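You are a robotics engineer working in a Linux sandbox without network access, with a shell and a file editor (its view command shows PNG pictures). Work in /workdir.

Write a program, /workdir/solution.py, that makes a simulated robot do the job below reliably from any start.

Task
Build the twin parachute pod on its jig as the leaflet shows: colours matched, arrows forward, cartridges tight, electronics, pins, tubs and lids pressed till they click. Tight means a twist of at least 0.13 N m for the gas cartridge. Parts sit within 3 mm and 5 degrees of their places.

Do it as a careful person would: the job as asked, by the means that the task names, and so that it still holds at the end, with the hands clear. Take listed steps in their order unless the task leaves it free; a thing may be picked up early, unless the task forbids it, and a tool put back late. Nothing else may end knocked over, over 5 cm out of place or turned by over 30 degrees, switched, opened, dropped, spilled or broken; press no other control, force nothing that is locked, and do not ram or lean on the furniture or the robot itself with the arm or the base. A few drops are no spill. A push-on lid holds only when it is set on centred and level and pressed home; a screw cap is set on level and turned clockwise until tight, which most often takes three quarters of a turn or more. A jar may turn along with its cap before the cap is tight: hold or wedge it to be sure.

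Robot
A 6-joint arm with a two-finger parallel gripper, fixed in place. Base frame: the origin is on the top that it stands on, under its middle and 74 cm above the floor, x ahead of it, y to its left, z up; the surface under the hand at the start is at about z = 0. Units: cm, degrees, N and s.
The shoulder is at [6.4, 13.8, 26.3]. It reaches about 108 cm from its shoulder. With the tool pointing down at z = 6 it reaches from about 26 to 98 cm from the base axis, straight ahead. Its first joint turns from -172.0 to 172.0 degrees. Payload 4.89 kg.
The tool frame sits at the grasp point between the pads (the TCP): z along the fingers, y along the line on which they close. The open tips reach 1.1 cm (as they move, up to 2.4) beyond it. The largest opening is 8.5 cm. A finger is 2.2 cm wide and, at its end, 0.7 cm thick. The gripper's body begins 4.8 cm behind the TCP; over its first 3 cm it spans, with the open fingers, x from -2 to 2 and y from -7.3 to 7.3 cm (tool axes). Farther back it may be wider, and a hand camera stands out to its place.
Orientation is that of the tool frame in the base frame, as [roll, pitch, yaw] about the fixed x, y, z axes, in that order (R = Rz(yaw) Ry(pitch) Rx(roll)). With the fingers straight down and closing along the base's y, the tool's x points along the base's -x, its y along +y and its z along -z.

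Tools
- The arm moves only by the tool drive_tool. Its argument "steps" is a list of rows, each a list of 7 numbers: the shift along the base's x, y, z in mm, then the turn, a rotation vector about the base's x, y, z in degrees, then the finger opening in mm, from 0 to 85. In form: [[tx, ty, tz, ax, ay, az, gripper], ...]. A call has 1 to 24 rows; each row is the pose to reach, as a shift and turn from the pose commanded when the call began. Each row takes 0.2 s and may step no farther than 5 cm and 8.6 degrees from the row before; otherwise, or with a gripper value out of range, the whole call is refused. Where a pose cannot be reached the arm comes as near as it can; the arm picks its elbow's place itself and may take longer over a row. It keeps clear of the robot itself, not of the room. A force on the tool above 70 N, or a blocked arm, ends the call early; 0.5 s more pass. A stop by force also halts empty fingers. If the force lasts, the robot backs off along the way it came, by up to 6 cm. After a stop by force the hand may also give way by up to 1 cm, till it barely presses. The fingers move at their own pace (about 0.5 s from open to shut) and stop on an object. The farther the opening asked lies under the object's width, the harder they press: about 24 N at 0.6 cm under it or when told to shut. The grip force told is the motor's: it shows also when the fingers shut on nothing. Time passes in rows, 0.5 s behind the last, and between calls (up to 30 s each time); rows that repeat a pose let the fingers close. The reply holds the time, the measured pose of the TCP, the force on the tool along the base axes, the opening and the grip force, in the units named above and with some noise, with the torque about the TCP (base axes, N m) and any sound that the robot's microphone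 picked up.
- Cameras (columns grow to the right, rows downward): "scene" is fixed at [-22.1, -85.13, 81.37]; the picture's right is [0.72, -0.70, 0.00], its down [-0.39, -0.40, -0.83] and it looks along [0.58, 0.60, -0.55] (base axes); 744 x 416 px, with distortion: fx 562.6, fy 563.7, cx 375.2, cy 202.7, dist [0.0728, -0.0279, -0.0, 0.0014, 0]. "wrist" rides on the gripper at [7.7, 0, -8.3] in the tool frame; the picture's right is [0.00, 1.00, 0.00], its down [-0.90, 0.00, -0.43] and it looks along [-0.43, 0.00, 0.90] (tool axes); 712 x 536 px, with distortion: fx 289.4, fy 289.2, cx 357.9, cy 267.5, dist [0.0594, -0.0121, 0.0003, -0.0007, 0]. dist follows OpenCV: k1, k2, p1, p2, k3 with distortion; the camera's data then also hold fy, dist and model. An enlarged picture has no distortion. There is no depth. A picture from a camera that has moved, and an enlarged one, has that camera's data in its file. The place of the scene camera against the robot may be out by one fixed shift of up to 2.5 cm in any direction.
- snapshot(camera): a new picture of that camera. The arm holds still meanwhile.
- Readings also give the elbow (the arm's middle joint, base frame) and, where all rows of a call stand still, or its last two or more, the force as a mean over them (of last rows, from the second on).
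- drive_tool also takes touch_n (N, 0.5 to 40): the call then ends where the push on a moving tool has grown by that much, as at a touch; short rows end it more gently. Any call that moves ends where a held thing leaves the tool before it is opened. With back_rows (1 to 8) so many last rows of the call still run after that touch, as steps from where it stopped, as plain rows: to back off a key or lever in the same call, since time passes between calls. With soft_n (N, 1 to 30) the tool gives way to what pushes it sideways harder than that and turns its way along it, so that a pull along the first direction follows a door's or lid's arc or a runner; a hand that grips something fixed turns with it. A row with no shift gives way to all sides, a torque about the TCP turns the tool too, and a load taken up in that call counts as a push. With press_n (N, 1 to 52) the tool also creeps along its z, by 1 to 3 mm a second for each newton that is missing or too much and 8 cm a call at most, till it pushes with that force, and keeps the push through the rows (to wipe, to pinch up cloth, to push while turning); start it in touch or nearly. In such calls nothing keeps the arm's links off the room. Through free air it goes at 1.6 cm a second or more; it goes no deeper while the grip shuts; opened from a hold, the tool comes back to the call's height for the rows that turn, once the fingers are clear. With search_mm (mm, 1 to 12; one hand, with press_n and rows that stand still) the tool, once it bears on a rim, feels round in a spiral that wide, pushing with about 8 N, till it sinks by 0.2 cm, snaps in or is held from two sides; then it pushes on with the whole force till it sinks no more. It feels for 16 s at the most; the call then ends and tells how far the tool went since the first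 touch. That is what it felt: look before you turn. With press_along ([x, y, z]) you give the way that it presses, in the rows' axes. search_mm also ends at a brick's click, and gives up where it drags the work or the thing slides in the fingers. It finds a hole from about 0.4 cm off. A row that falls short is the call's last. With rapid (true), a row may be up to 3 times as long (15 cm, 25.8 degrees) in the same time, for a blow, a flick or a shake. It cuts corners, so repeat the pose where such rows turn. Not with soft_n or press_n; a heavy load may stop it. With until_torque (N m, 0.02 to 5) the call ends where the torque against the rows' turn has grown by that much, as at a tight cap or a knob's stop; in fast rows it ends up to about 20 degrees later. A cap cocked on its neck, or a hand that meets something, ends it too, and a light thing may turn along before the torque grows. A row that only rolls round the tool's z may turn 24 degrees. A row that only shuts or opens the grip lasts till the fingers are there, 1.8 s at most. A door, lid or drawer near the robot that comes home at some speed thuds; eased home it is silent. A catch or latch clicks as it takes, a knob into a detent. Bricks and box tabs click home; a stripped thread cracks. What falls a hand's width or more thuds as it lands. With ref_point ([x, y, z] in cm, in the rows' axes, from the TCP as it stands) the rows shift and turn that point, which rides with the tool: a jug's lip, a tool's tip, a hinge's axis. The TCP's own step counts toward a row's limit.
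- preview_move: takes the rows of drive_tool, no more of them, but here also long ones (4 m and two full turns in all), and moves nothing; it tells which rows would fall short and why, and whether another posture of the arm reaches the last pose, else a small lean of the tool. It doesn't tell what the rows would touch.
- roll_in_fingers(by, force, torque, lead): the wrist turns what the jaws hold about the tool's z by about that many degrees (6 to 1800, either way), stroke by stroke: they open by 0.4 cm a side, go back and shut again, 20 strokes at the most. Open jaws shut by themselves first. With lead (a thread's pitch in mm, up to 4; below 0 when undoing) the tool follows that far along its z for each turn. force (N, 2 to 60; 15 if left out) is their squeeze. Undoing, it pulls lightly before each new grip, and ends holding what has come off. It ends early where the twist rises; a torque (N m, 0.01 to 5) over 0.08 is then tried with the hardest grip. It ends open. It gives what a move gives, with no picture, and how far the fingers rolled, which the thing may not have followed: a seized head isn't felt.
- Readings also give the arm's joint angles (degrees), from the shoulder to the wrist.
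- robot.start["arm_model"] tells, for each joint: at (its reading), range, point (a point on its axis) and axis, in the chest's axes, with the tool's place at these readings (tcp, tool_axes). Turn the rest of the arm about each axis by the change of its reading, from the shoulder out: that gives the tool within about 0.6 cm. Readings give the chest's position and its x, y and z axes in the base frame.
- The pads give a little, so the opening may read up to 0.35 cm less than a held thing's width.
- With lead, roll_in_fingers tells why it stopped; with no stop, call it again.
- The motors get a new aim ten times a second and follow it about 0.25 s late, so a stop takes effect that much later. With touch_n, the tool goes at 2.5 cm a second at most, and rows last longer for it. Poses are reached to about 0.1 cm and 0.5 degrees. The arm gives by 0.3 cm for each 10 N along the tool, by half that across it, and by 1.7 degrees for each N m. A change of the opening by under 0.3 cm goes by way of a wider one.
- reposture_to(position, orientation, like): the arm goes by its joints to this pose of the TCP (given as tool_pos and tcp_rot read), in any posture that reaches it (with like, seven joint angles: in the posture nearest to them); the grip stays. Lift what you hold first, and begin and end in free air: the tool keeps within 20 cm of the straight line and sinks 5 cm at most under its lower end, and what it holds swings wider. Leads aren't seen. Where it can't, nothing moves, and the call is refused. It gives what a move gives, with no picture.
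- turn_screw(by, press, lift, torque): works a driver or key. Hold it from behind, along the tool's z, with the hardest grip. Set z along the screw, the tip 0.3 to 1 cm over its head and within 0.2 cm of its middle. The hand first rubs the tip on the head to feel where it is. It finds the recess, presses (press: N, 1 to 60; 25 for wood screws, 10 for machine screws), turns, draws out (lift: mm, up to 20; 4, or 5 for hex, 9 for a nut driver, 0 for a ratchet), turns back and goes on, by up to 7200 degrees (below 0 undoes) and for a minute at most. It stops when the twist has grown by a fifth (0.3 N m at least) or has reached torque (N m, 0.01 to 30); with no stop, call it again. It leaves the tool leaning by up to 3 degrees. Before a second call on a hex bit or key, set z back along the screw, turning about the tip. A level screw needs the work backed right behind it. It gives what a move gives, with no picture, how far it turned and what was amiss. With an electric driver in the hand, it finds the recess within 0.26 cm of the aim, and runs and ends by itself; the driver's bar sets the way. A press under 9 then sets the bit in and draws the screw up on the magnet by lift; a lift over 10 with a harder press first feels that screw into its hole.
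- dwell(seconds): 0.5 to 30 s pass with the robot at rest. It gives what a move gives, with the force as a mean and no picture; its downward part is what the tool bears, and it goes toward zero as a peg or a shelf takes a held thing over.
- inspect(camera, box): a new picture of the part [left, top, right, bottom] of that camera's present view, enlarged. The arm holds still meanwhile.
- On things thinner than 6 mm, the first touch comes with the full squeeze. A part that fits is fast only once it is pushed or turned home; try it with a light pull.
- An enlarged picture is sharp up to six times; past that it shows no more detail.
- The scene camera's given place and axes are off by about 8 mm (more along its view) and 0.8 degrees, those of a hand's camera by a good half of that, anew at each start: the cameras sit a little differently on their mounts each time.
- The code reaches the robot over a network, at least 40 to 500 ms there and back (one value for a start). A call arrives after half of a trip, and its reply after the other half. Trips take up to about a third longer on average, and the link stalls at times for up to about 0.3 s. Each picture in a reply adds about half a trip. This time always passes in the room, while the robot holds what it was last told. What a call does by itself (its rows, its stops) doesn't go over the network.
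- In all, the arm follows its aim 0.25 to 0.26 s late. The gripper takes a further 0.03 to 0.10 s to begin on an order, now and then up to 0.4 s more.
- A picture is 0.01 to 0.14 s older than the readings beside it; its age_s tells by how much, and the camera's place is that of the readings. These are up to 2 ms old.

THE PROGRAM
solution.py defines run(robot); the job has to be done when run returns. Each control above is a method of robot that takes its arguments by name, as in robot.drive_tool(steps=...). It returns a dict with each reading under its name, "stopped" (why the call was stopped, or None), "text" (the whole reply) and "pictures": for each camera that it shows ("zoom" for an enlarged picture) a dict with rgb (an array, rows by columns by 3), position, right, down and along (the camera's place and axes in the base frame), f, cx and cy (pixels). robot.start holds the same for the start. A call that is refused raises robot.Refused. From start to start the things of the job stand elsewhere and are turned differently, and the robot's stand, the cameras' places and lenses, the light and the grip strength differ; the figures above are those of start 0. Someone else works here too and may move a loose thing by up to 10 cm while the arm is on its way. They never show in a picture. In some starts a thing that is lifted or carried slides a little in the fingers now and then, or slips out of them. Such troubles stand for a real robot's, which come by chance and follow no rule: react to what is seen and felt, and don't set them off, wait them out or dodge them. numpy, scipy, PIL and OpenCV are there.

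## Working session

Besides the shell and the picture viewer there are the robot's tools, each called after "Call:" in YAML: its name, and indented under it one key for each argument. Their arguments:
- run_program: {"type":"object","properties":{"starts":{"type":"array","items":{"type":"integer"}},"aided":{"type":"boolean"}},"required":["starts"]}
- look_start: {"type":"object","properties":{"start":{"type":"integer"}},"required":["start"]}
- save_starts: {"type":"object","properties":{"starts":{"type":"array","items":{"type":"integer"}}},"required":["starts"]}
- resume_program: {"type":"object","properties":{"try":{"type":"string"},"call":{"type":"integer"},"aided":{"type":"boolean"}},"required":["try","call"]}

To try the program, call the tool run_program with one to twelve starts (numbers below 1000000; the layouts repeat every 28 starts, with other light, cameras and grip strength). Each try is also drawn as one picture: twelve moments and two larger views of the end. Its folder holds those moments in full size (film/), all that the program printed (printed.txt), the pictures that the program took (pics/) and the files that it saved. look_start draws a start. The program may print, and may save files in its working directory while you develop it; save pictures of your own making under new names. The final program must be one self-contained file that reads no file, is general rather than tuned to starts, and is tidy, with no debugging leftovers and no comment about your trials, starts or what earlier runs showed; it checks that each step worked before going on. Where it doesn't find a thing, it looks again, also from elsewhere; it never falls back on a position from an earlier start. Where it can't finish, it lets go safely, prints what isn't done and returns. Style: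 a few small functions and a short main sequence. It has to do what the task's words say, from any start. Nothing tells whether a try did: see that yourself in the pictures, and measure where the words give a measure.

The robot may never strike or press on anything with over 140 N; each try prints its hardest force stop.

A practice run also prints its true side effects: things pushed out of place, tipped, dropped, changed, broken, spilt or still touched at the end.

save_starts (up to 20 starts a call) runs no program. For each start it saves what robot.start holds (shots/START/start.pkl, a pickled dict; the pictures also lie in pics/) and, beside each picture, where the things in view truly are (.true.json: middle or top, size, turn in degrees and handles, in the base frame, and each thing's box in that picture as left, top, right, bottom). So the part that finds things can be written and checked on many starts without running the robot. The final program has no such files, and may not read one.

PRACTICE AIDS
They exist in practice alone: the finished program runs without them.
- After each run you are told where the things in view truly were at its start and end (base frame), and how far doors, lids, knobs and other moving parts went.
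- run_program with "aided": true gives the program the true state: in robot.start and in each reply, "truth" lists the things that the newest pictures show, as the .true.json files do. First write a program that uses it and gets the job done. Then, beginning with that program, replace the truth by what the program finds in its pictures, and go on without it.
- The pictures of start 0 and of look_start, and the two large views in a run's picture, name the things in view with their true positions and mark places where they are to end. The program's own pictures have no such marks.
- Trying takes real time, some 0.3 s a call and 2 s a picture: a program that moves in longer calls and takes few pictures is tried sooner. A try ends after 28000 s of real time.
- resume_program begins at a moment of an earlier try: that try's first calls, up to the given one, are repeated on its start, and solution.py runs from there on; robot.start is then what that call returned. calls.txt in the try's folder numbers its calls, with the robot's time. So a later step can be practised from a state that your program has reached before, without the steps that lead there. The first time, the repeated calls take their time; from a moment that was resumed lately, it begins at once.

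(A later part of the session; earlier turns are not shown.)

Call:
run_program:
  starts: [26,27,19,20]
  aided: true

```text
start 26: the program ran to its end; ended at 1975 s after 1013 calls; force stops 0; side effects: none; picture: runs/027_start26/film.png
truly, at the start (base frame, cm): carrier plate middle [32.0, -18.8, 1.4], turned 143.0 degrees; white piston middle [68.6, -54.1, 1.4], turned 84.0 degrees; orange packed parachute middle [70.1, -14.3, 2.7], turned 61.0 degrees; white piston middle [70.9, -27.9, 1.4], turned -1.0 degrees; blue packed parachute middle [53.8, -53.8, 1.9], turned 28.0 degrees; green trigger unit middle [58.6, 3.3, 1.0], turned -19.0 degrees; yellow backup battery middle [36.5, 14.9, 0.9], turned 143.0 degrees; gas cartridge middle [61.7, -9.8, 1.2], turned -7.0 degrees; gas cartridge middle [55.6, -36.9, 1.2], turned 109.0 degrees; orange tub middle [40.2, -41.2, 5.0], turned -166.0 degrees; blue tub middle [66.1, -36.6, 4.2], turned 79.0 degrees; orange lid middle [76.4, -43.5, 0.8], turned 139.0 degrees; blue lid middle [81.1, -11.4, 0.8], turned -21.0 degrees; red safety pin middle [39.1, -8.1, 1.8], turned -13.0 degrees; red safety pin middle [49.4, -1.8, 1.8], turned -144.0 degrees; leaflet middle [67.7, 14.2, 13.3], turned -46.0 degrees
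truly, at the end (base frame, cm): carrier plate middle [54.1, -16.6, 3.1], turned -45.0 degrees; green trigger unit middle [56.0, -14.6, 3.3], turned -45.0 degrees; yellow backup battery middle [51.2, -19.4, 3.2], turned -45.0 degrees; orange tub middle [51.2, -10.2, 7.3], turned -45.0 degrees; blue tub middle [60.4, -19.4, 6.5], turned 90.0 degrees; orange lid middle [51.2, -10.2, 12.5], turned -45.0 degrees; blue lid middle [60.4, -19.4, 10.9], turned -45.0 degrees; red safety pin middle [56.0, -24.5, 4.3], turned -28.0 degrees; red safety pin middle [46.1, -14.6, 4.3], turned -69.0 degrees; leaflet middle [67.7, 14.2, 13.3], turned -46.0 degrees
The pod is built.

start 27: the program ran to its end; ended at 1940 s after 1008 calls; force stops 0; side effects: none; picture: runs/027_start27/film.png
truly, at the start (base frame, cm): carrier plate middle [26.0, -21.0, 2.9], turned -90.0 degrees; white piston middle [27.2, -91.5, 1.4], turned -114.0 degrees; orange packed parachute middle [22.7, -80.3, 2.7], turned 57.0 degrees; white piston middle [32.2, -67.7, 1.4], turned -39.0 degrees; blue packed parachute middle [40.6, -65.0, 1.9], turned -124.0 degrees; green trigger unit middle [37.0, -21.7, 1.0], turned -142.0 degrees; yellow backup battery middle [40.5, -31.9, 0.9], turned -51.0 degrees; gas cartridge middle [13.4, -58.9, 1.2], turned -106.0 degrees; gas cartridge middle [15.0, -53.2, 1.2], turned -143.0 degrees; orange tub middle [50.6, -70.2, 5.0], turned 47.0 degrees; blue tub middle [36.2, -86.1, 4.2], turned -148.0 degrees; orange lid middle [5.9, -72.1, 0.8], turned 164.0 degrees; blue lid middle [52.3, -81.1, 0.8], turned -146.0 degrees; red safety pin middle [43.3, -49.0, 1.8], turned 68.0 degrees; red safety pin middle [9.6, -35.4, 1.8], turned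 114.0 degrees
truly, at the end (base frame, cm): carrier plate middle [31.5, -50.0, 3.1], turned -90.0 degrees; green trigger unit middle [34.3, -50.0, 3.3], turned -90.0 degrees; yellow backup battery middle [27.5, -50.0, 3.2], turned -90.0 degrees; orange tub middle [34.0, -43.5, 7.3], turned -45.0 degrees; blue tub middle [34.0, -56.5, 6.5], turned 180.0 degrees; orange lid middle [34.0, -43.5, 12.5], turned -90.0 degrees; blue lid middle [34.0, -56.5, 10.9], turned -90.0 degrees; red safety pin middle [27.3, -43.0, 4.3], turned -105.0 degrees; red safety pin middle [27.3, -57.0, 4.3], turned 59.0 degrees; leaflet middle [59.4, -40.8, 13.3], turned -92.0 degrees
The pod is built.

start 19: the program ran to its end; ended at 2282 s after 1173 calls; force stops 0; side effects: none; picture: runs/027_start19/film.png
truly, at the start (base frame, cm): carrier plate middle [33.9, -17.1, 2.3], turned -109.0 degrees; white piston middle [21.7, -84.5, 1.4], turned -83.0 degrees; orange packed parachute middle [33.7, -75.7, 2.7], turned -81.0 degrees; white piston middle [12.9, -67.8, 1.4], turned 125.0 degrees; blue packed parachute middle [21.3, -71.7, 1.9], turned 85.0 degrees; green trigger unit middle [6.2, -41.5, 1.0], turned 6.0 degrees; yellow backup battery middle [54.4, -28.6, 0.9], turned -165.0 degrees; gas cartridge middle [40.8, -45.2, 1.2], turned 142.0 degrees; gas cartridge middle [10.4, -91.9, 1.2], turned -6.0 degrees; orange tub middle [34.3, -91.9, 5.0], turned -165.0 degrees; blue tub middle [48.0, -93.6, 4.2], turned 138.0 degrees; orange lid middle [15.7, -37.8, 0.8], turned 165.0 degrees; blue lid middle [7.6, -57.5, 0.8], turned -14.0 degrees; red safety pin middle [42.5, -51.2, 1.8], turned -90.0 degrees; red safety pin middle [24.9, -46.3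, 2.4], turned -165.0 degrees; leaflet middle [55.7, -55.6, 13.3], turned -91.0 degrees
truly, at the end (base frame, cm): carrier plate middle [31.5, -55.0, 3.1], turned -90.0 degrees; white piston middle [34.0, -61.6, 4.7], turned 42.0 degrees; orange packed parachute middle [33.4, -61.1, 12.1], turned -105.0 degrees; white piston middle [34.0, -48.5, 4.7], turned -143.0 degrees; blue packed parachute middle [21.3, -71.7, 1.9], turned 85.0 degrees; green trigger unit middle [34.3, -55.0, 3.3], turned -90.0 degrees; yellow backup battery middle [27.5, -55.0, 3.2], turned -90.0 degrees; orange tub middle [34.0, -48.5, 7.3], turned 90.0 degrees; blue tub middle [34.0, -61.5, 6.5], turned 135.0 degrees; orange lid middle [15.7, -37.8, 0.8], turned 165.0 degrees; blue lid middle [7.6, -57.5, 0.8], turned -14.0 degrees; red safety pin middle [27.3, -62.0, 4.3], turned -120.0 degrees; red safety pin middle [27.3, -48.0, 4.3], turned -120.0 degrees
Stopped: the orange parachute could not be fitted. Not fitted: orange

start 20: the program ran to its end; ended at 1452 s after 669 calls; force stops 0; side effects: none; picture: runs/027_start20/film.png
truly, at the start (base frame, cm): carrier plate middle [15.7, -43.4, 2.4], turned 152.0 degrees; white piston middle [46.6, -64.2, 1.4], turned -145.0 degrees; orange packed parachute middle [61.6, -67.0, 2.7], turned -99.0 degrees; white piston middle [56.0, -78.1, 1.4], turned 152.0 degrees; blue packed parachute middle [25.9, -70.7, 1.9], turned 90.0 degrees; green trigger unit middle [45.2, -37.4, 1.0], turned -32.0 degrees; yellow backup battery middle [36.6, -32.9, 0.9], turned -137.0 degrees; gas cartridge middle [54.8, -61.0, 1.2], turned 100.0 degrees; gas cartridge middle [60.5, -43.1, 1.2], turned -102.0 degrees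; orange tub middle [71.1, -53.1, 5.0], turned 92.0 degrees; blue tub middle [48.8, -44.6, 4.2], turned -67.0 degrees; orange lid middle [15.8, -60.4, 0.8], turned 72.0 degrees; blue lid middle [44.3, -80.5, 0.8], turned 66.0 degrees; red safety pin middle [8.8, -27.1, 2.3], turned 47.0 degrees; red safety pin middle [23.5, -32.5, 1.8], turned 0.0 degrees; leaflet middle [49.4, -19.0, 13.3], turned -44.0 degrees
truly, at the end (base frame, cm): carrier plate middle [32.9, -44.9, 3.1], turned -45.0 degrees; white piston middle [30.0, -38.5, 4.7], turned -168.0 degrees; orange packed parachute middle [61.6, -67.0, 2.7], turned -99.0 degrees; white piston middle [39.2, -47.8, 4.7], turned 7.0 degrees; blue packed parachute middle [25.9, -70.7, 1.9], turned 90.0 degrees; green trigger unit middle [34.9, -42.9, 3.3], turned -45.0 degrees; yellow backup battery middle [30.1, -47.7, 3.2], turned -45.0 degrees; orange tub middle [42.6, -41.4, 5.6], turned -47.0 degrees; blue tub middle [49.1, -44.5, 4.2], turned -68.0 degrees; orange lid middle [15.8, -60.4, 0.8], turned 72.0 degrees; blue lid middle [44.3, -80.5, 0.8], turned 66.0 degrees; red safety pin middle [34.9, -52.8, 4.3], turned 18.0 degrees; red safety pin middle [25.0, -42.9, 4.3], turned -97.0 degrees; leaflet middle [49.4, -19.0, 13.3], turned -44.0 degrees
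  try: r = f(*a, **k)
             ~^^^^^^^^^
  File "solution.py", line 938, in examine
    return make_out(guess.kind, views, guess.middle[:2], np.arange(0, max(tops + [2]) + .5, guess.kind.size / 8 + .55))
  File "solution.py", line 559, in make_out
    matches = [best_match(kind, attitude, turns, np.r_[spot, height], views, 3)
               ~~~~~~~~~~^^^^^^^^^^^^^^^^^^^^^^^^^^^^^^^^^^^^^^^^^^^^^^^^^^^^^^
  File "solution.py", line 482, in best_match
    return match(kind, views, [resting(kind, spin(z=turn) @ attitude, at) for turn in turns], reach)
  File "solution.py", line 368, in match
    agree /= sum(mask.sum() ** .6 for mask in inside.values())
ZeroDivisionError: division by zero
```

```bash
cd /workdir && ./fd '027*'
```

```text
027_start19 | 23 plate: sd | 102 battery: I ex.82/0 | 192 pin: I ex.30/91(e1,90) sd*2 lost ex.62/91 sd | 414 cartridge: sd I ex.60/90 sd | 522 piston: I ex.66/0 | 580 piston: I ex.71/0 | 640 otub: I ex.09/106(e12,93) ex.31/106 sd*2 | 780 oparachute: I ex.38/42 ex.22/42(e14,89) SURVEY NF SURVEY NF SURVEY NF SURVEY NF SURVEY ... NF STOP
027_start20 | 81 battery: ex.82/0 I ex.73/90 sd | 224 pin: I ex.65/104 sd | 324 cartridge: I ex.71/90 sd*2 | 460 piston: I ex.61/0 | 519 piston: I ex.64/180 sd*2 | 621 otub: I ex.08/51(e15,88) Traceback (most recent call last):
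027_start26 | 87 battery: I ex.74/90 sd slid sd | 212 pin: ex.74/91 I ex.76/92 | 321 cartridge: I ex.67/90 sd | 428 piston: I ex.12/0(e4,28) ex.03/0(e18,54) ex.03/0(e17,51) | 509 piston: SURVEY ex.69/0 I ex.65/0 | 604 otub: I ex.09/81(e5,26) ex.44/81 MISS ex.43/80 | 712 btub: slid sd ex.76/0 | 781 oparachute: I NOTSEAT ex.81/90 sd | 886 olid: lost ex.81/0 pop | 949 blid: I ex.82/0 ok
027_start27 | 83 battery: I ex.78/0 | 164 pin: I ex.71/76 | 248 cartridge: I ex.62/90 sd*2 | 370 piston: I ex.75/0 | 426 piston: I ex.63/0 | 483 otub: I ex.57/90 sd | 586 oparachute: I ex.11/0(e15,54) ex.06/90(e6,48) ex.05/90(e10,53) SURVEY ex.79/90 sd | 753 olid: I ex.35/62 sd ex.45/97 sd lost ex.66/180 sd ex.83/0 | 945 blid: I ex.81/0 ok
```

```bash
cd /workdir && ls && wc -l src/* && cat mk.sh mkx.sh && cat src/a_geometry.py src/b_parts.py
```

```text
dev
dg
fd
lg
mk.sh
mkx.sh
out
pics
runs
sh_
shots
solution.py
src
src_018
src_022
start0
   82 src/a_geometry.py
  168 src/b_parts.py
  214 src/c_vision.py
  114 src/d_finding.py
  104 src/e_reach.py
  115 src/f_arm.py
  168 src/g_bench.py
  123 src/h_grasp.py
  320 src/i_task.py
 1408 total
#!/bin/sh
cd /workdir; cat src/[a-z]_*.py > solution.py
[ "$1" = clean ] || cat dev/debug.py >> solution.py
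python3 -m py_compile solution.py && rm -rf __pycache__; wc -l solution.py
#!/bin/sh
cd /workdir; cat src/[a-z]_*.py $1 dev/debug.py > solution.py
"""Builds the twin parachute pod on its jig. Lengths are cm, angles degrees, poses 4 x 4 matrices."""
import re
from contextlib import suppress
from dataclasses import dataclass, replace
from itertools import product
from operator import attrgetter, itemgetter

import cv2
import numpy as np
from numpy.linalg import inv, norm
from scipy.spatial.transform import Rotation


# ---------------------------------------------------------------- geometry

UP = np.array([0., 0., 1.])
RANDOM = np.random.default_rng(0)
first, sureness = itemgetter(0), attrgetter('score')


def pose(place=(0, 0, 0), turn=(0, 0, 0)):
    frame = np.eye(4)
    frame[:3, :3] = cv2.Rodrigues(np.radians(np.asarray(turn, float)))[0]
    frame[:3, 3] = place
    return frame


def shift(x=0., y=0., z=0.):
    return pose((x, y, z))


def spin(x=0., y=0., z=0.):
    return pose(turn=(x, y, z))


def attitude_of(frame):
    return pose(-frame[:3, 3]) @ frame


def apply(frame, points):
    return np.asarray(points) @ frame[:3, :3].T + frame[:3, 3]


def between(a, b):
    """The shift and the turn, in base axes, that lead from pose a to pose b."""
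    return b[:3, 3] - a[:3, 3], Rotation.from_matrix(b[:3, :3] @ a[:3, :3].T).as_rotvec(degrees=True)


def line(a, b, pace):
    """The poses that lead straight from a to b, in steps no longer than pace and than a row may turn."""
    step, turn = between(a, b)
    shares = np.linspace(0, 1, int(max(norm(step) / pace, norm(turn) / 8)) + 2)[1:]
    return [pose(a[:3, 3] + share * step, share * turn) @ pose(-a[:3, 3]) @ a for share in shares]


def heading(vector):
    return np.degrees(np.arctan2(vector[1], vector[0]))


def wrap(angle):
    return (angle + 180) % 360 - 180


def swing(a, b):
    """The smallest turn that takes direction a to direction b."""
    axis = np.cross(a, b)
    return axis / (norm(axis) + 1e-12) * np.degrees(np.arctan2(norm(axis), np.dot(a, b)))


def lean(frame):
    return np.degrees(np.arccos(np.clip(frame[2, 2], -1, 1)))


def apart(a, b):
    """The level distance between two poses."""
    return norm(a[:2, 3] - b[:2, 3])


def ramp(value, zero, one):
    return np.clip((value - zero) / (one - zero), 0, 1)


# ---------------------------------------------------------------- the things of the job

def slab(width, depth, corner, low, high, bevel=0., at=(0, 0)):
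    """Points that span a block with rounded corners and edges."""
    angles = np.radians(np.add.outer([0, 90, 180, 270], np.linspace(0, 90, 13))).ravel()
    middles = np.repeat([[1, 1], [-1, 1], [-1, -1], [1, -1]], 13, 0) * [width / 2 - corner, depth / 2 - corner] + at
    arc = np.linspace(0, np.pi / 2, 4 if bevel else 1)
    levels = {(corner - inset, z) for inset, rise in zip(bevel * (1 - np.cos(arc)), bevel * (1 - np.sin(arc)))
              for z in (low + rise, high - rise)}
    return np.vstack([np.c_[middles + radius * np.c_[np.cos(angles), np.sin(angles)], np.full(52, z)]
                      for radius, z in levels])


def drum(radius, low, high, bevel=0., at=(0, 0)):
    return slab(2 * radius, 2 * radius, radius, low, high, bevel, at)


def octagon(apothem, low, high, at=(0, 0)):
    corners = apothem / np.cos(np.pi / 8) * np.exp(1j * np.pi / 8 * np.arange(1, 16, 2)) + complex(*at)
    return np.array([[c.real, c.imag, z] for c in corners for z in (low, high)])


def arrow(x, tail, neck, tip, shaft, head, z):
    """The seven corners of a printed arrow, in their order."""
    outline = [(-shaft, tail), (-shaft, neck), (-head, neck), (0, tip), (head, neck), (shaft, neck), (shaft, tail)]
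    return np.array([[x + dx, y, z] for dx, y in outline])


FACES = np.array([(spin(z=around) @ spin(y=-rise))[:3, 0]
                  for around, rise in product(np.arange(0, 360, 22.5), (0, 30, 60))] + [UP, -UP])


@dataclass(eq=False)
class Kind:
    """A sort of thing, in its own frame: the origin at its foot, z up, its front toward -y."""
    name: str
    colours: tuple          # the colours along its outline
    pieces: list            # (colour, points) of its convex pieces; without a colour only their edges are used
    marks: tuple = ()       # the same for the flat marks on its top and its foot
    repeat: float = 360     # it looks the same after this turn; 0 if it is round
    sides: int = 24         # from how many sides it can be gripped
    tips: float = 0         # the height of the fingertips when it is gripped
    slant: float = 40       # how far the hand may lean while it seats it
    entry: float = 0        # how far over its seat it begins to engage
    slack: float = .3       # how far over its seat it may be when the hand has done its part
    clicks: bool = False

    def __post_init__(self):
        self.pieces += self.marks
        self.points = np.vstack([points for _, points in self.pieces])
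        self.height = self.points[:, 2].max()
        self.radius = norm(self.points[:, :2], axis=1).max()
        self.girth = self.points[:, 1].max()
        self.middle = UP * self.height / 2
        self.size = norm(self.points - self.middle, axis=1).max()
        self.bounds = np.array([(points @ FACES.T).max(0) for _, points in self.pieces])


@dataclass(eq=False)
class Thing:
    kind: Kind
    place: np.ndarray
    score: float = 0

    @property
    def middle(self):
        return apply(self.place, self.kind.middle)

    @property
    def bulk(self):
        return apply(self.place, 2.9 * UP) if self.kind is PIN else self.middle

    @property
    def points(self):
        return apply(self.place, self.kind.points)

    def covers(self, other):
        """Whether, seen from above, the other's middle lies within this thing."""
        return self.distances([np.r_[other.middle[:2], self.middle[2]]])[0] < .3

    def distances(self, points):
        """How far each of the points is from the thing; below zero inside it."""
        heights = apply(inv(self.place), points) @ FACES.T
        return (heights[:, None] - self.kind.bounds).max(2).min(1)


PEGS = [(-10.2, 5.7), (10.2, 5.7), (4.5, -5.6)]
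BAYS = {'orange': (-6.5, 2.5), 'blue': (6.5, 2.5)}
SOCKETS = [(-7, -4.2), (7, -4.2)]
VENTS = [(.4 * np.cos(a), .4 * np.sin(a)) for a in np.arange(6) * np.pi / 3]
CANOPY = np.array([[1.3 * np.cos(a), .1 + 1.3 * np.sin(a), 1.74] for a in np.linspace(0, np.pi, 25)])


def tub(colour, height):
    low, high = .246 * height, .795 * height
    return Kind(colour + ' tub', (colour, 'dark'),
                [('dark', octagon(2.9, 0, low)), (colour, octagon(2.92, low, high)),
                 ('dark', octagon(2.9, high, height))] + [(None, octagon(2.6, z, z)) for z in (0, height)],
                repeat=45, sides=8, tips=height - 3.5, slant=50, entry=3.8, clicks=True)


def parachute(colour, height):
    a, b, c, d = np.add.outer([.3 * height, .7 * height], [-.21, .21]).ravel()
    return Kind(colour + ' parachute', (colour,),
                [(colour, np.r_[drum(2.3, .05, a, .32), drum(2.38, a, a)]), (None, drum(2.4, a, b)),
                 (colour, drum(2.38, b, c)), (None, drum(2.4, c, d)),
                 (colour, np.r_[drum(2.38, d, d), drum(2.3, d, height - .05, .32)])],
                repeat=0, tips=height - 1.5, slant=50, entry=height + .8, slack=2.9)


def lid(colour):
    return Kind(colour + ' lid', (colour,),
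                [(colour, drum(2.5, 0, .55)), (colour, drum(2.99, .55, 1.61, .2))], [('white', CANOPY)],
                tips=.7, slant=30, entry=.6, clicks=True)


JIG = Kind('jig', ('white',),
           [('steel', slab(24, 17, .12, 0, .6, .1, (0, -1))), ('dark', arrow(0, -6.4, -8.03, -9.2, .31, .85, .62)),
            ('pale', slab(21.6, 12.6, .15, .6, 2, .1))] + [(None, drum(.2, 2, 2.75, .1, at)) for at in PEGS])
LEAFLET = Kind('leaflet', ('white',),
               [('white', np.array([[x, y, z] for x in (-21, 21) for y, z in ((-9.6, 0), (6.5, 26.5), (9.6, 0))]))])
PLATE = Kind('plate', ('dark', 'orange', 'blue'),
             [('dark', slab(22, 13, .6, .03, .03))] + [(None, drum(.23, .04, .04, at=at)) for at in PEGS]
             + [(c, np.r_[octagon(2.555, .03, .8, at), octagon(2.355, 1, 1, at)]) for c, at in BAYS.items()]
             + [(None, drum(.3, 1.83, 1.83, at=at)) for at in BAYS.values()]
             + [(None, drum(r, z, z, at=at)) for at in SOCKETS for r, z in ((.89, 1.62), (.34, 1.63))],
             sides=2, tips=.12, slant=20, entry=.75)
BATTERY = Kind('battery', ('yellow',),
               [('yellow', slab(5, 1.81, .33, 0, 1.73, .33))], [('dark', arrow(0, .6, 0, -.6, .156, .43, 1.745))],
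               sides=4, tips=.8, entry=.7, clicks=True)
TRIGGER = Kind('trigger unit', ('green',),
               [('green', slab(3.98, 2.98, .2, 0, 1.92, .2))], [('white', arrow(-.6, .9, 0, -.9, .238, .66, 1.93))],
               sides=4, tips=.8, entry=.7, clicks=True)
PIN = Kind('safety pin', ('red',),
           [(None, drum(.2, 0, 1.36, .1)), ('red', drum(.4, 1.36, 2.44, .05)), ('red', drum(.79, 2.44, 3.56, .07))],
           repeat=0, tips=2.2, slant=50, entry=1.4, clicks=True)
CARTRIDGE = Kind('gas cartridge', ('yellow',),
                 [('yellow', np.r_[drum(1.1, 0, 2.2, .1), drum(.8, 2.2, 2.4, .1)])],
                 [('dark', drum(.116, 2.41, 2.41, at=at)) for at in VENTS] + [(None, drum(.45, 0, 0))],
                 repeat=60, tips=.7, slant=0, entry=.8, slack=.62)
PISTON = Kind('piston', ('white',), [('pale', drum(2.47, 0, 2.8, .15))], [(None, drum(1.22, 0, 0))],
              repeat=0, tips=1, entry=2.4)
TUBS = {'orange': tub('orange', 10), 'blue': tub('blue', 8.4)}
PARACHUTES = {'orange': parachute('orange', 5.4), 'blue': parachute('blue', 3.8)}
LIDS = {colour: lid(colour) for colour in BAYS}
CLIPS = Kind('clips', (), [(None, slab(1.2, depth, 0, 0, .7, at=(side * x, y)))
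                           for x, y, depth in ((1.73, 2.8, 3.6), (2.2, -4, 2.4)) for side in (-1, 1)])
PLATE_GRIP, PLATE_GRIP_WIDTH = shift(y=2.2) @ spin(z=90), 4.66      # across the trigger unit's clips

# What the arm has to keep clear of: the robot's stand, and the bench's furniture in the jig's frame.
STAND = Kind('robot stand', (), [(None, slab(36, 40, 0, 0, 5, at=(-5, 0))), (None, drum(8.5, 0, 33, at=(6, 0))),
                                 (None, drum(7, 0, 150, at=(-12, -13)))])
FURNITURE = [Kind(name, (), [(None, slab(width, depth, 0, 0, height, at=at)) for width, depth, height, at in blocks])
             for name, blocks in {'pegboard': [(140, 30, 150, (0, 56))], 'wall': [(30, 200, 200, (83, 0))],
                                  'mug': [(14, 10, 10, (-53, 33))], 'rope': [(30, 10, 5, (48, 35))],
                                  'pin holder': [(8.4, 2.6, 1.8, (-24.3, 12))],
                                  'plate stand': [(18, 9, .5, (-29, -5.5)), (1.8, 8, 1.8, (-35.6, -5.5)),
                                                  (1.8, 8, 1.8, (-22.6, -5.5))]}.items()]

# The leaflet's steps: each part with its seat in the plate's frame.
STEPS = ([(PLATE, (0, 0, 0)), (BATTERY, (0, -4, 0)), (TRIGGER, (0, 2.8, 0))]
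         + [(PIN, (*at, .2)) for at in SOCKETS]
         + [(kind, (*at, 1)) for kind in (CARTRIDGE, PISTON) for at in BAYS.values()]
         + [(TUBS[colour], (*at, 0)) for colour, at in BAYS.items()]
         + [(PARACHUTES[colour], (*at, 3.8)) for colour, at in BAYS.items()]
         + [(LIDS[colour], (*at, TUBS[colour].height - .6)) for colour, at in BAYS.items()])
```

```bash
cd /workdir && cat src/c_vision.py src/d_finding.py
```

```text
# ---------------------------------------------------------------- seeing

MOUNT = shift(7.7, 0, -8.3) @ spin(y=-25.5) @ spin(z=90)


def fingertip(opening):
    """How far the fingertips reach beyond the TCP."""
    return np.sqrt(32.66 - (opening / 2 - .59) ** 2) - 3.31


def hand_outline(opening):
    """Convex pieces in the tool frame that cover the gripper in a picture."""
    gap, tip = opening / 2, fingertip(opening)
    pad = [(1.15, gap - .05, gap + 1.4, tip + .05), (1.15, gap - .05, gap + 1.5, tip - 3.8)]
    link = [(1.5, gap - .05, gap + 2.4, tip - 3.6), (2.1, gap - .3, gap + 3.6, tip - 5), (2.4, .3, 7.4, -6.5)]
    palm = [(1.6, 0, 2.6, -4.7), (2.4, 0, 4, -6.5)]
    return [np.array([[s * x, side * y, z] for x, *ys, z in piece for y in ys for s in (-1, 1)])
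            for piece in (pad, link, palm) for side in (-1, 1)]


def chroma(rgb):
    red, green, blue = np.log(rgb + 8).transpose(2, 0, 1)
    return red - green, (red + green) / 2 - blue, np.maximum(np.maximum(red, green), blue)


def table_tint(picture):
    """The table's colour, which all others are measured against: the warmest of the large pale areas."""
    redness, warmth, light = chroma(cv2.GaussianBlur(picture['rgb'][:300].astype(np.float32), (0, 0), 2))
    pale = (light > np.percentile(light, 30)) & (np.hypot(redness, warmth) < .45)
    table = pale & (abs(warmth - np.percentile(warmth[pale], 90)) < .05)
    return np.median(redness[table]), np.median(warmth[table])


def classify(rgb, tint):
    """For each colour, how much each pixel belongs to it."""
    redness, warmth, light = chroma(rgb)
    redness, warmth = redness - tint[0], warmth - tint[1]
    hue, strength = heading((redness, warmth)), np.hypot(redness, warmth)
    bare = (strength < .04) & (light > 4.2)
    light = light - (np.percentile(light[bare], 75) if bare.mean() > .02 else 5)
    maps = {name: ramp(abs(wrap(hue - middle)), spread + 5, spread) * ramp(strength, weak, weak + .2)
            for name, middle, spread, weak in [('red', 20, 15, .25), ('orange', 55, 11, .25), ('yellow', 82, 10, .15),
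                                               ('green', 183, 20, .15), ('blue', 243, 15, .5)]}
    grey = 1 - np.max(list(maps.values()), 0)
    white = grey * ramp(warmth, -.035, -.07) * ramp(light, -.9, -.6)
    steel = ramp(warmth, -.14, -.2)
    table = ramp(strength, .08, .05) * ramp(light, -1.3, -1)
    dark = np.maximum(grey * (1 - table) * ramp(light, -.35, -.65), ramp(light, -1, -1.3))
    return dict(maps, white=white, steel=white * steel, pale=white * (1 - steel), dark=dark, table=table)


class View:
    """A picture of the hand camera, with the tool's pose at that moment."""

    def __init__(self, picture, tool, opening, mount, tint):
        self.tool, self.camera = tool, tool @ mount
        self.focal = np.array([picture['f'], picture.get('fy', picture['f'])])
        self.centre = np.array([picture['cx'], picture['cy']])
        rgb = picture['rgb'].astype(np.float32)
        self.open = np.ones(rgb.shape[:2], np.float32)
        if 'dist' in picture:
            lens = np.r_[np.c_[np.diag(self.focal), self.centre], [UP]]
            rgb, self.open = (cv2.undistort(image, lens, np.array(picture['dist'], float)) for image in (rgb, self.open))
        self.rgb = cv2.GaussianBlur(rgb, (0, 0), .9)
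        for piece in hand_outline(opening):
            cv2.fillConvexPoly(self.open, cv2.convexHull(self.pixels(apply(tool, piece)).astype(np.int32)), 0)
        self.maps = {name: image * self.open for name, image in classify(self.rgb, tint).items()}

    def pixels(self, points, camera=None):
        seen = apply(inv(self.camera if camera is None else camera), points)
        return self.centre + self.focal * seen[..., :2] / np.maximum(seen[..., 2:], .5)


def sample(image, pixels):
    return cv2.remap(image, pixels.astype(np.float32), None, cv2.INTER_LINEAR)


def level_grid(centre, reach, cell):
    steps = cell * np.arange(-round(reach / cell), round(reach / cell) + 1)
    return np.stack(np.broadcast_arrays(steps, steps[:, None], 0), -1) + centre


def contours(kind, place, view):
    """The colour and the contour points of each piece as the view sees it, the nearest piece last."""
    eye = apply(inv(place), view.camera[:3, 3])
    for colour, points in sorted(kind.pieces, key=lambda piece: -abs(piece[1][:, 2].mean() - eye[2])):
        if len(points) != 7:
            pixels = view.pixels(apply(place, points)).astype(np.float32)
            points = points[cv2.convexHull(pixels, clockwise=True, returnPoints=False)[:, 0]]
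        yield colour, points


def stencils(kind, place, view, cell, half):
    """Where the view would show each colour of the thing, and a rim around it, in the level plane through it."""
    eye, middle = view.camera[:3, 3], apply(place, kind.middle)
    names = list({colour for colour, _ in kind.pieces if colour})
    labels = np.zeros((2 * half + 1,) * 2, np.uint8)
    for colour, points in contours(kind, place, view):
        rays = apply(place, points) - eye
        flat = (eye + rays * (middle[2] - eye[2]) / rays[:, 2:] - middle)[:, :2] / cell + half
        cv2.fillPoly(labels, [np.int32(flat * 16)], names.index(colour) + 1 if colour else 255, shift=4)
    rim = (cv2.dilate(labels, cv2.getStructuringElement(cv2.MORPH_ELLIPSE, (9, 9))) > 0) & (labels == 0)
    return {name: np.float32(labels == k + 1) for k, name in enumerate(names) if (labels == k + 1).any()}, np.float32(rim)


def match(kind, views, places, reach):
    """Slides each of these poses, which share their middle, over the pictures. Gives the best score and its pose."""
    cell, half = kind.size / 22, 36
    grid = level_grid(apply(places[0], kind.middle), half * cell + reach, cell)
    totals = [0] * len(places)
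    for view in views:
        pixels = view.pixels(grid)
        maps = {name: sample(image, pixels) for name, image in view.maps.items()}
        around = 1 - np.minimum(1, sum(maps[name] for name in kind.colours) + .3 * (1 - sample(view.open, pixels)))
        for k, place in enumerate(places):
            inside, rim = stencils(kind, place, view, cell, half)
            agree = sum(cv2.matchTemplate(maps[name], mask, cv2.TM_CCORR) / mask.sum() ** .4 for name, mask in inside.items())
            agree /= sum(mask.sum() ** .6 for mask in inside.values())
            totals[k] += agree * cv2.matchTemplate(around, rim, cv2.TM_CCORR) / (rim.sum() + 1) / len(views)
    found = []
    for total, place in zip(totals, places):
        _, score, _, at = cv2.minMaxLoc(total)
        found.append((score, shift(*(np.array(at) - len(total) // 2) * cell) @ place))
    return max(found, key=first)


def spots(kind, views, centre, reach, count):
    """Where the views agree on a patch of this kind's colour and size."""
    cell = min(1, kind.radius / 3)
    grid = level_grid([*centre[:2], centre[2] + .6 * kind.height], reach + 2 * kind.radius, cell)
    votes, seen = 0, .3
    for view in views:
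        pixels = view.pixels(grid)
        weight = np.float32((view.camera[2, 3] / norm(grid - view.camera[:3, 3], axis=2)) ** 4)
        votes += weight * sample(view.maps[kind.colours[0]], pixels)
        seen += weight * sample(view.open, pixels)
    near, far = (cv2.GaussianBlur(votes / seen, (0, 0), scale * kind.radius / cell) for scale in (.5, 1.1))
    response = near - far
    peaks = (response == cv2.dilate(response, np.ones((7, 7)))) & (response > .02)
    peaks &= abs(grid[..., :2] - centre[:2]).max(2) <= reach
    return grid[peaks][np.argsort(-response[peaks])[:count], :2]


def edge_points(kind, place, view, reach):
    """Points on the thing's visible contours, with the normal there and the picture's edge along it."""
    covered = cv2.dilate(np.pad(np.uint8(view.open[1:-1, 1:-1] < 1), 1, constant_values=1), np.ones((9, 9)))
    offsets = np.arange(-reach - 3, reach + 3.1, .5)
    rows = [np.zeros((0, 8))]
    for colour, corners in list(contours(kind, place, view))[::-1]:
        ring = np.r_[corners, corners[:1]]
        outline = view.pixels(apply(place, ring))
        sides = np.diff(outline, axis=0)
        ends = np.r_[0, np.cumsum(norm(sides, axis=1) + 1e-9)]
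        along = np.arange(1e-3, ends[-1], max(2, np.sqrt(ends[-1]) / 4))
        points = np.array([np.interp(along, ends, ring[:, axis]) for axis in range(3)]).T
        normals = (sides[:, ::-1] * [-1, 1] / np.diff(ends)[:, None])[np.searchsorted(ends, along) - 1]
        pixels = view.pixels(apply(place, points))
        column, row = np.clip(pixels, 0, np.array(covered.shape[::-1]) - 1).astype(int).T
        points, normals, pixels = (a[covered[row, column] == 0] for a in (points, normals, pixels))
        cv2.fillPoly(covered, [np.int32(outline)], 1)
        cv2.polylines(covered, [np.int32(outline)], True, 1, 3)
        if len(points):
            lines = pixels[:, None] + offsets[:, None] * normals[:, None]
            offset, strength = strongest_edge(view, colour, lines)
            rows.append(np.c_[points, normals, lines[:, 0] + offset[:, None] * normals, strength])
    return np.vstack(rows)


def strongest_edge(view, colour, lines):
    """Along each line of half-pixel steps: where, in pixels, the colour ends, and how sharply."""
    values = sample(view.rgb, lines)
    slope = norm(values[:, 7:-3] - values[:, 3:-7], axis=2)
    merit = slope[:, 1:-1] * (slope[:, 1:-1] >= slope[:, :-2]) * (slope[:, 1:-1] > slope[:, 2:])
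    if colour:
        inside = sample(view.maps[colour], lines)
        merit *= .2 + np.clip(inside[:, :-12] - inside[:, 12:], -.2, 1)
    line, best = np.arange(len(lines)), merit.argmax(1)
    before, top, after = (slope[line, best + k] for k in range(3))
    return (best + 6 + np.clip((before - after) / (before - 2 * top + after - 1e-6) / 2, -1, 1)) / 2, merit[line, best]


def fit(kind, place, views, doubt, reach=.5, calibrate=False):
    """Draws a pose onto the edges in the views. doubt: how far it may be off along and about the base axes.

    Gives the share of the contours that lie on edges, the pose and, if asked for, the error of the camera's mount."""
    middle = apply(place, kind.middle)
    doubt = np.r_[doubt, [.3, .3, .3, .5, .5, .5] * calibrate]

    def poses(x):
        x = x * doubt
        return pose(middle + x[:3], x[3:6]) @ pose(-middle) @ place, pose(x[6:9], x[9:]) if calibrate else np.eye(4)

    def misses(x):
        moved, error = poses(x)
        return np.concatenate([((view.pixels(apply(moved, e[:, :3]), camera @ error) - e[:, 5:7]) * e[:, 3:5]).sum(1)
                               for view, camera, e in zip(views, cameras, edges)])

    x, cameras = np.zeros(len(doubt)), [view.camera for view in views]
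    scale = np.mean([view.focal[0] / norm(view.camera[:3, 3] - middle) for view in views])
    for span in np.geomspace(max(reach * scale, 3), 2.5, 5):
        found = [edge_points(kind, poses(x)[0], view, span) for view in views]
        edges = [e[e[:, 7] > 1.5] for e in found]
        noise = max(.5, span / 4)
        for _ in range(5):
            miss = misses(x)
            slopes = np.array([misses(x + step) - miss for step in 1e-3 * np.eye(len(x))]) * 1e3
            weighted = slopes / (noise ** 2 + miss ** 2) / 10
            x = x - np.linalg.solve(weighted @ slopes.T + np.eye(len(x)), weighted @ miss + x)
        for view, camera in zip(views, cameras):
            view.camera = camera @ poses(x)[1]
    support = (abs(misses(x)) < max(1, .04 * scale)).sum() / (sum(map(len, found)) + 1)
    return (support, *poses(x))


# ---------------------------------------------------------------- finding things

def resting(kind, attitude, at):
    """The pose in which a thing, turned like this, rests with its middle over that point."""
    points = apply(attitude, kind.points - kind.middle)
    return pose(at - UP * points[:, 2].min()) @ attitude @ pose(-kind.middle)


def attitudes(kind, anyhow=False):
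    """The ways a thing can stand or lie (anyhow: also upside down or leaning), each with its turns about the vertical."""
    tips = [(0, 0), (0, 90)] + [(90, 0)] * (kind is TRIGGER) + [(0, 76)] * (kind is PIN)
    tips += [(180, 0), (25, 0), (0, 25), (0, 55), (0, 125), (0, 155)] * anyhow
    for x, y in tips[:1] if kind is PLATE else tips:
        yield spin(x, y), np.arange(0, 360 if y else kind.repeat or 1, 15)


def best_match(kind, attitude, turns, at, views, reach):
    return match(kind, views, [resting(kind, spin(z=turn) @ attitude, at) for turn in turns], reach)


def confirm(kind, score, place, views, tilt):
    """The thing that a match stands for, fitted to the edges and scored by both."""
    thing = Thing(kind, place)
    for span in (max(.45, kind.size / 6.5), .4):
        thing.score = score * (.3 + .7 * refine(thing, views, span, tilt))
    return thing


def refine(thing, views, reach, tilt=.1):
    """Fits a thing's pose to the views and gives the share of its contours that agree."""
    spread = max(reach, .5)
    support, thing.place, _ = fit(thing.kind, thing.place, views, [spread] * 3 + [tilt, tilt, 10], reach)
    return support


def remeasure(thing, views):
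    """Fits a thing to all views or, if it has moved between them, to the last. Tells whether that one still shows it."""
    tilt = 3 if thing.kind is PLATE else np.clip(lean(thing.place) - 2, .1, 2)
    lately = Thing(thing.kind, thing.place)
    support = refine(lately, views[-1:], .5, tilt)
    if refine(thing, views, .3, tilt) < support - .12:
        thing.place = lately.place
    return support > .35


def best_views(views, thing):
    """Up to three views that show most of a thing, the nearest ones."""
    points = apply(thing.place, thing.kind.points[::7] * 1.2)
    shown = [sample(view.open, view.pixels(points)[None]).mean() for view in views]
    views = [view for view, share in zip(views, shown) if share >= .85 * max(shown)]
    return sorted(views, key=lambda view: norm(view.camera[:3, 3] - thing.middle))[:3]


def recognise(guess, views, reach):
    """The likeliest pose of a thing that rests within reach of a guess, at its height. The guess's attitude is favoured."""
    kind, best = guess.kind, Thing(guess.kind, guess.place)
    at = np.r_[guess.middle[:2], max(0, guess.points[:, 2].min())]
    known = [(attitude_of(guess.place), range(-30, 31, 10))] if lean(guess.place) > 2 else []
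    for rank, (attitude, turns) in enumerate([*known, *attitudes(kind)]):
        score, place = best_match(kind, attitude, turns, at, views, reach)
        if score > .25:
            tilt = 6 if kind is PLATE else np.clip(lean(place), .1, 2)
            best = max(best, confirm(kind, score * (.8 if rank else 1), place, views, tilt), key=sureness)
        if score < .12 or best.score > .6:
            break
    return best


def marked(kind, place, views):
    """How well the views show the marks on a thing's ends where this pose has them; middling if all face away."""
    scores = []
    for z, outward in ((0, -1), (kind.height, 1)):
        marks = [np.int32(points[:, :2] / .04 + 50.5) for _, points in kind.marks if points[0, 2] == z]
        stencil = cv2.fillPoly(np.zeros((101, 101), np.uint8), marks, 1)
        x, y, width, depth = cv2.boundingRect(stencil)
        inner, outer = (np.s_[y - rim:y + depth + rim, x - rim:x + width + rim] for rim in (3, 8))
        for view in views:
            eye = apply(inv(place), view.camera[:3, 3]) - UP * z
            if marks and eye[2] * outward > .3 * norm(eye):
                face = np.log(sample(view.rgb, view.pixels(apply(place, level_grid(UP * z, 2, .04)))).mean(2) + 8)
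                scores.append(abs(cv2.matchTemplate(face[outer], np.float32(stencil[inner]), cv2.TM_CCOEFF_NORMED)).max())
    return np.mean(scores or .6)


def facing(thing, views):
    """Turns a thing about its own axis till its marks agree best with the views, and gives how well they do."""
    step = 180 if thing.kind.sides == 4 else 360 / thing.kind.sides
    places = [thing.place @ spin(z=turn) for turn in np.arange(0, thing.kind.repeat or 1, step)]
    score, thing.place = max(((marked(thing.kind, place, views), place) for place in places), key=first)
    return score


def make_out(kind, views, spot, heights):
    """The pose of a thing that may lie anyhow over a spot. Of two ways up with one outline, the marks decide."""
    matches = [best_match(kind, attitude, turns, np.r_[spot, height], views, 3)
               for attitude, turns in attitudes(kind, anyhow=True) for height in heights]
    best = max((confirm(kind, *found, views, 15) for found in sorted(matches, key=first)[-10:]), key=sureness)
    twins = [Thing(kind, best.place @ pose(kind.middle, (roll, 0, 0)) @ pose(-kind.middle), best.score)
             for roll in range(0, 360, {BATTERY: 90, PLATE: 360}.get(kind, 180))]
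    thing = max(twins, key=lambda twin: refine(twin, views, .45, 10) + 2 * facing(twin, views) - lean(twin.place) / 4000)
    refine(thing, views, .3, 10)
    if lean(thing.place) < 2:
        thing.place = pose(thing.place[:3, 3], UP * heading(thing.place[:3, 0]))
    return thing


def detect(kinds, views, centre, reach, count, floor):
    """The things of these kinds that the views show around a point: the plate, then the surest first."""
    guesses = [Thing(kind, shift(*spot, floor(spot)))
               for kind in dict.fromkeys(kinds) for spot in spots(kind, views, centre, reach, count)]
    found = [recognise(guess, best_views(views, guess), .7 * guess.kind.radius + 1.5) for guess in guesses]
    return sorted(found, key=lambda thing: -thing.score * (3 if thing.kind is PLATE else 1))
```

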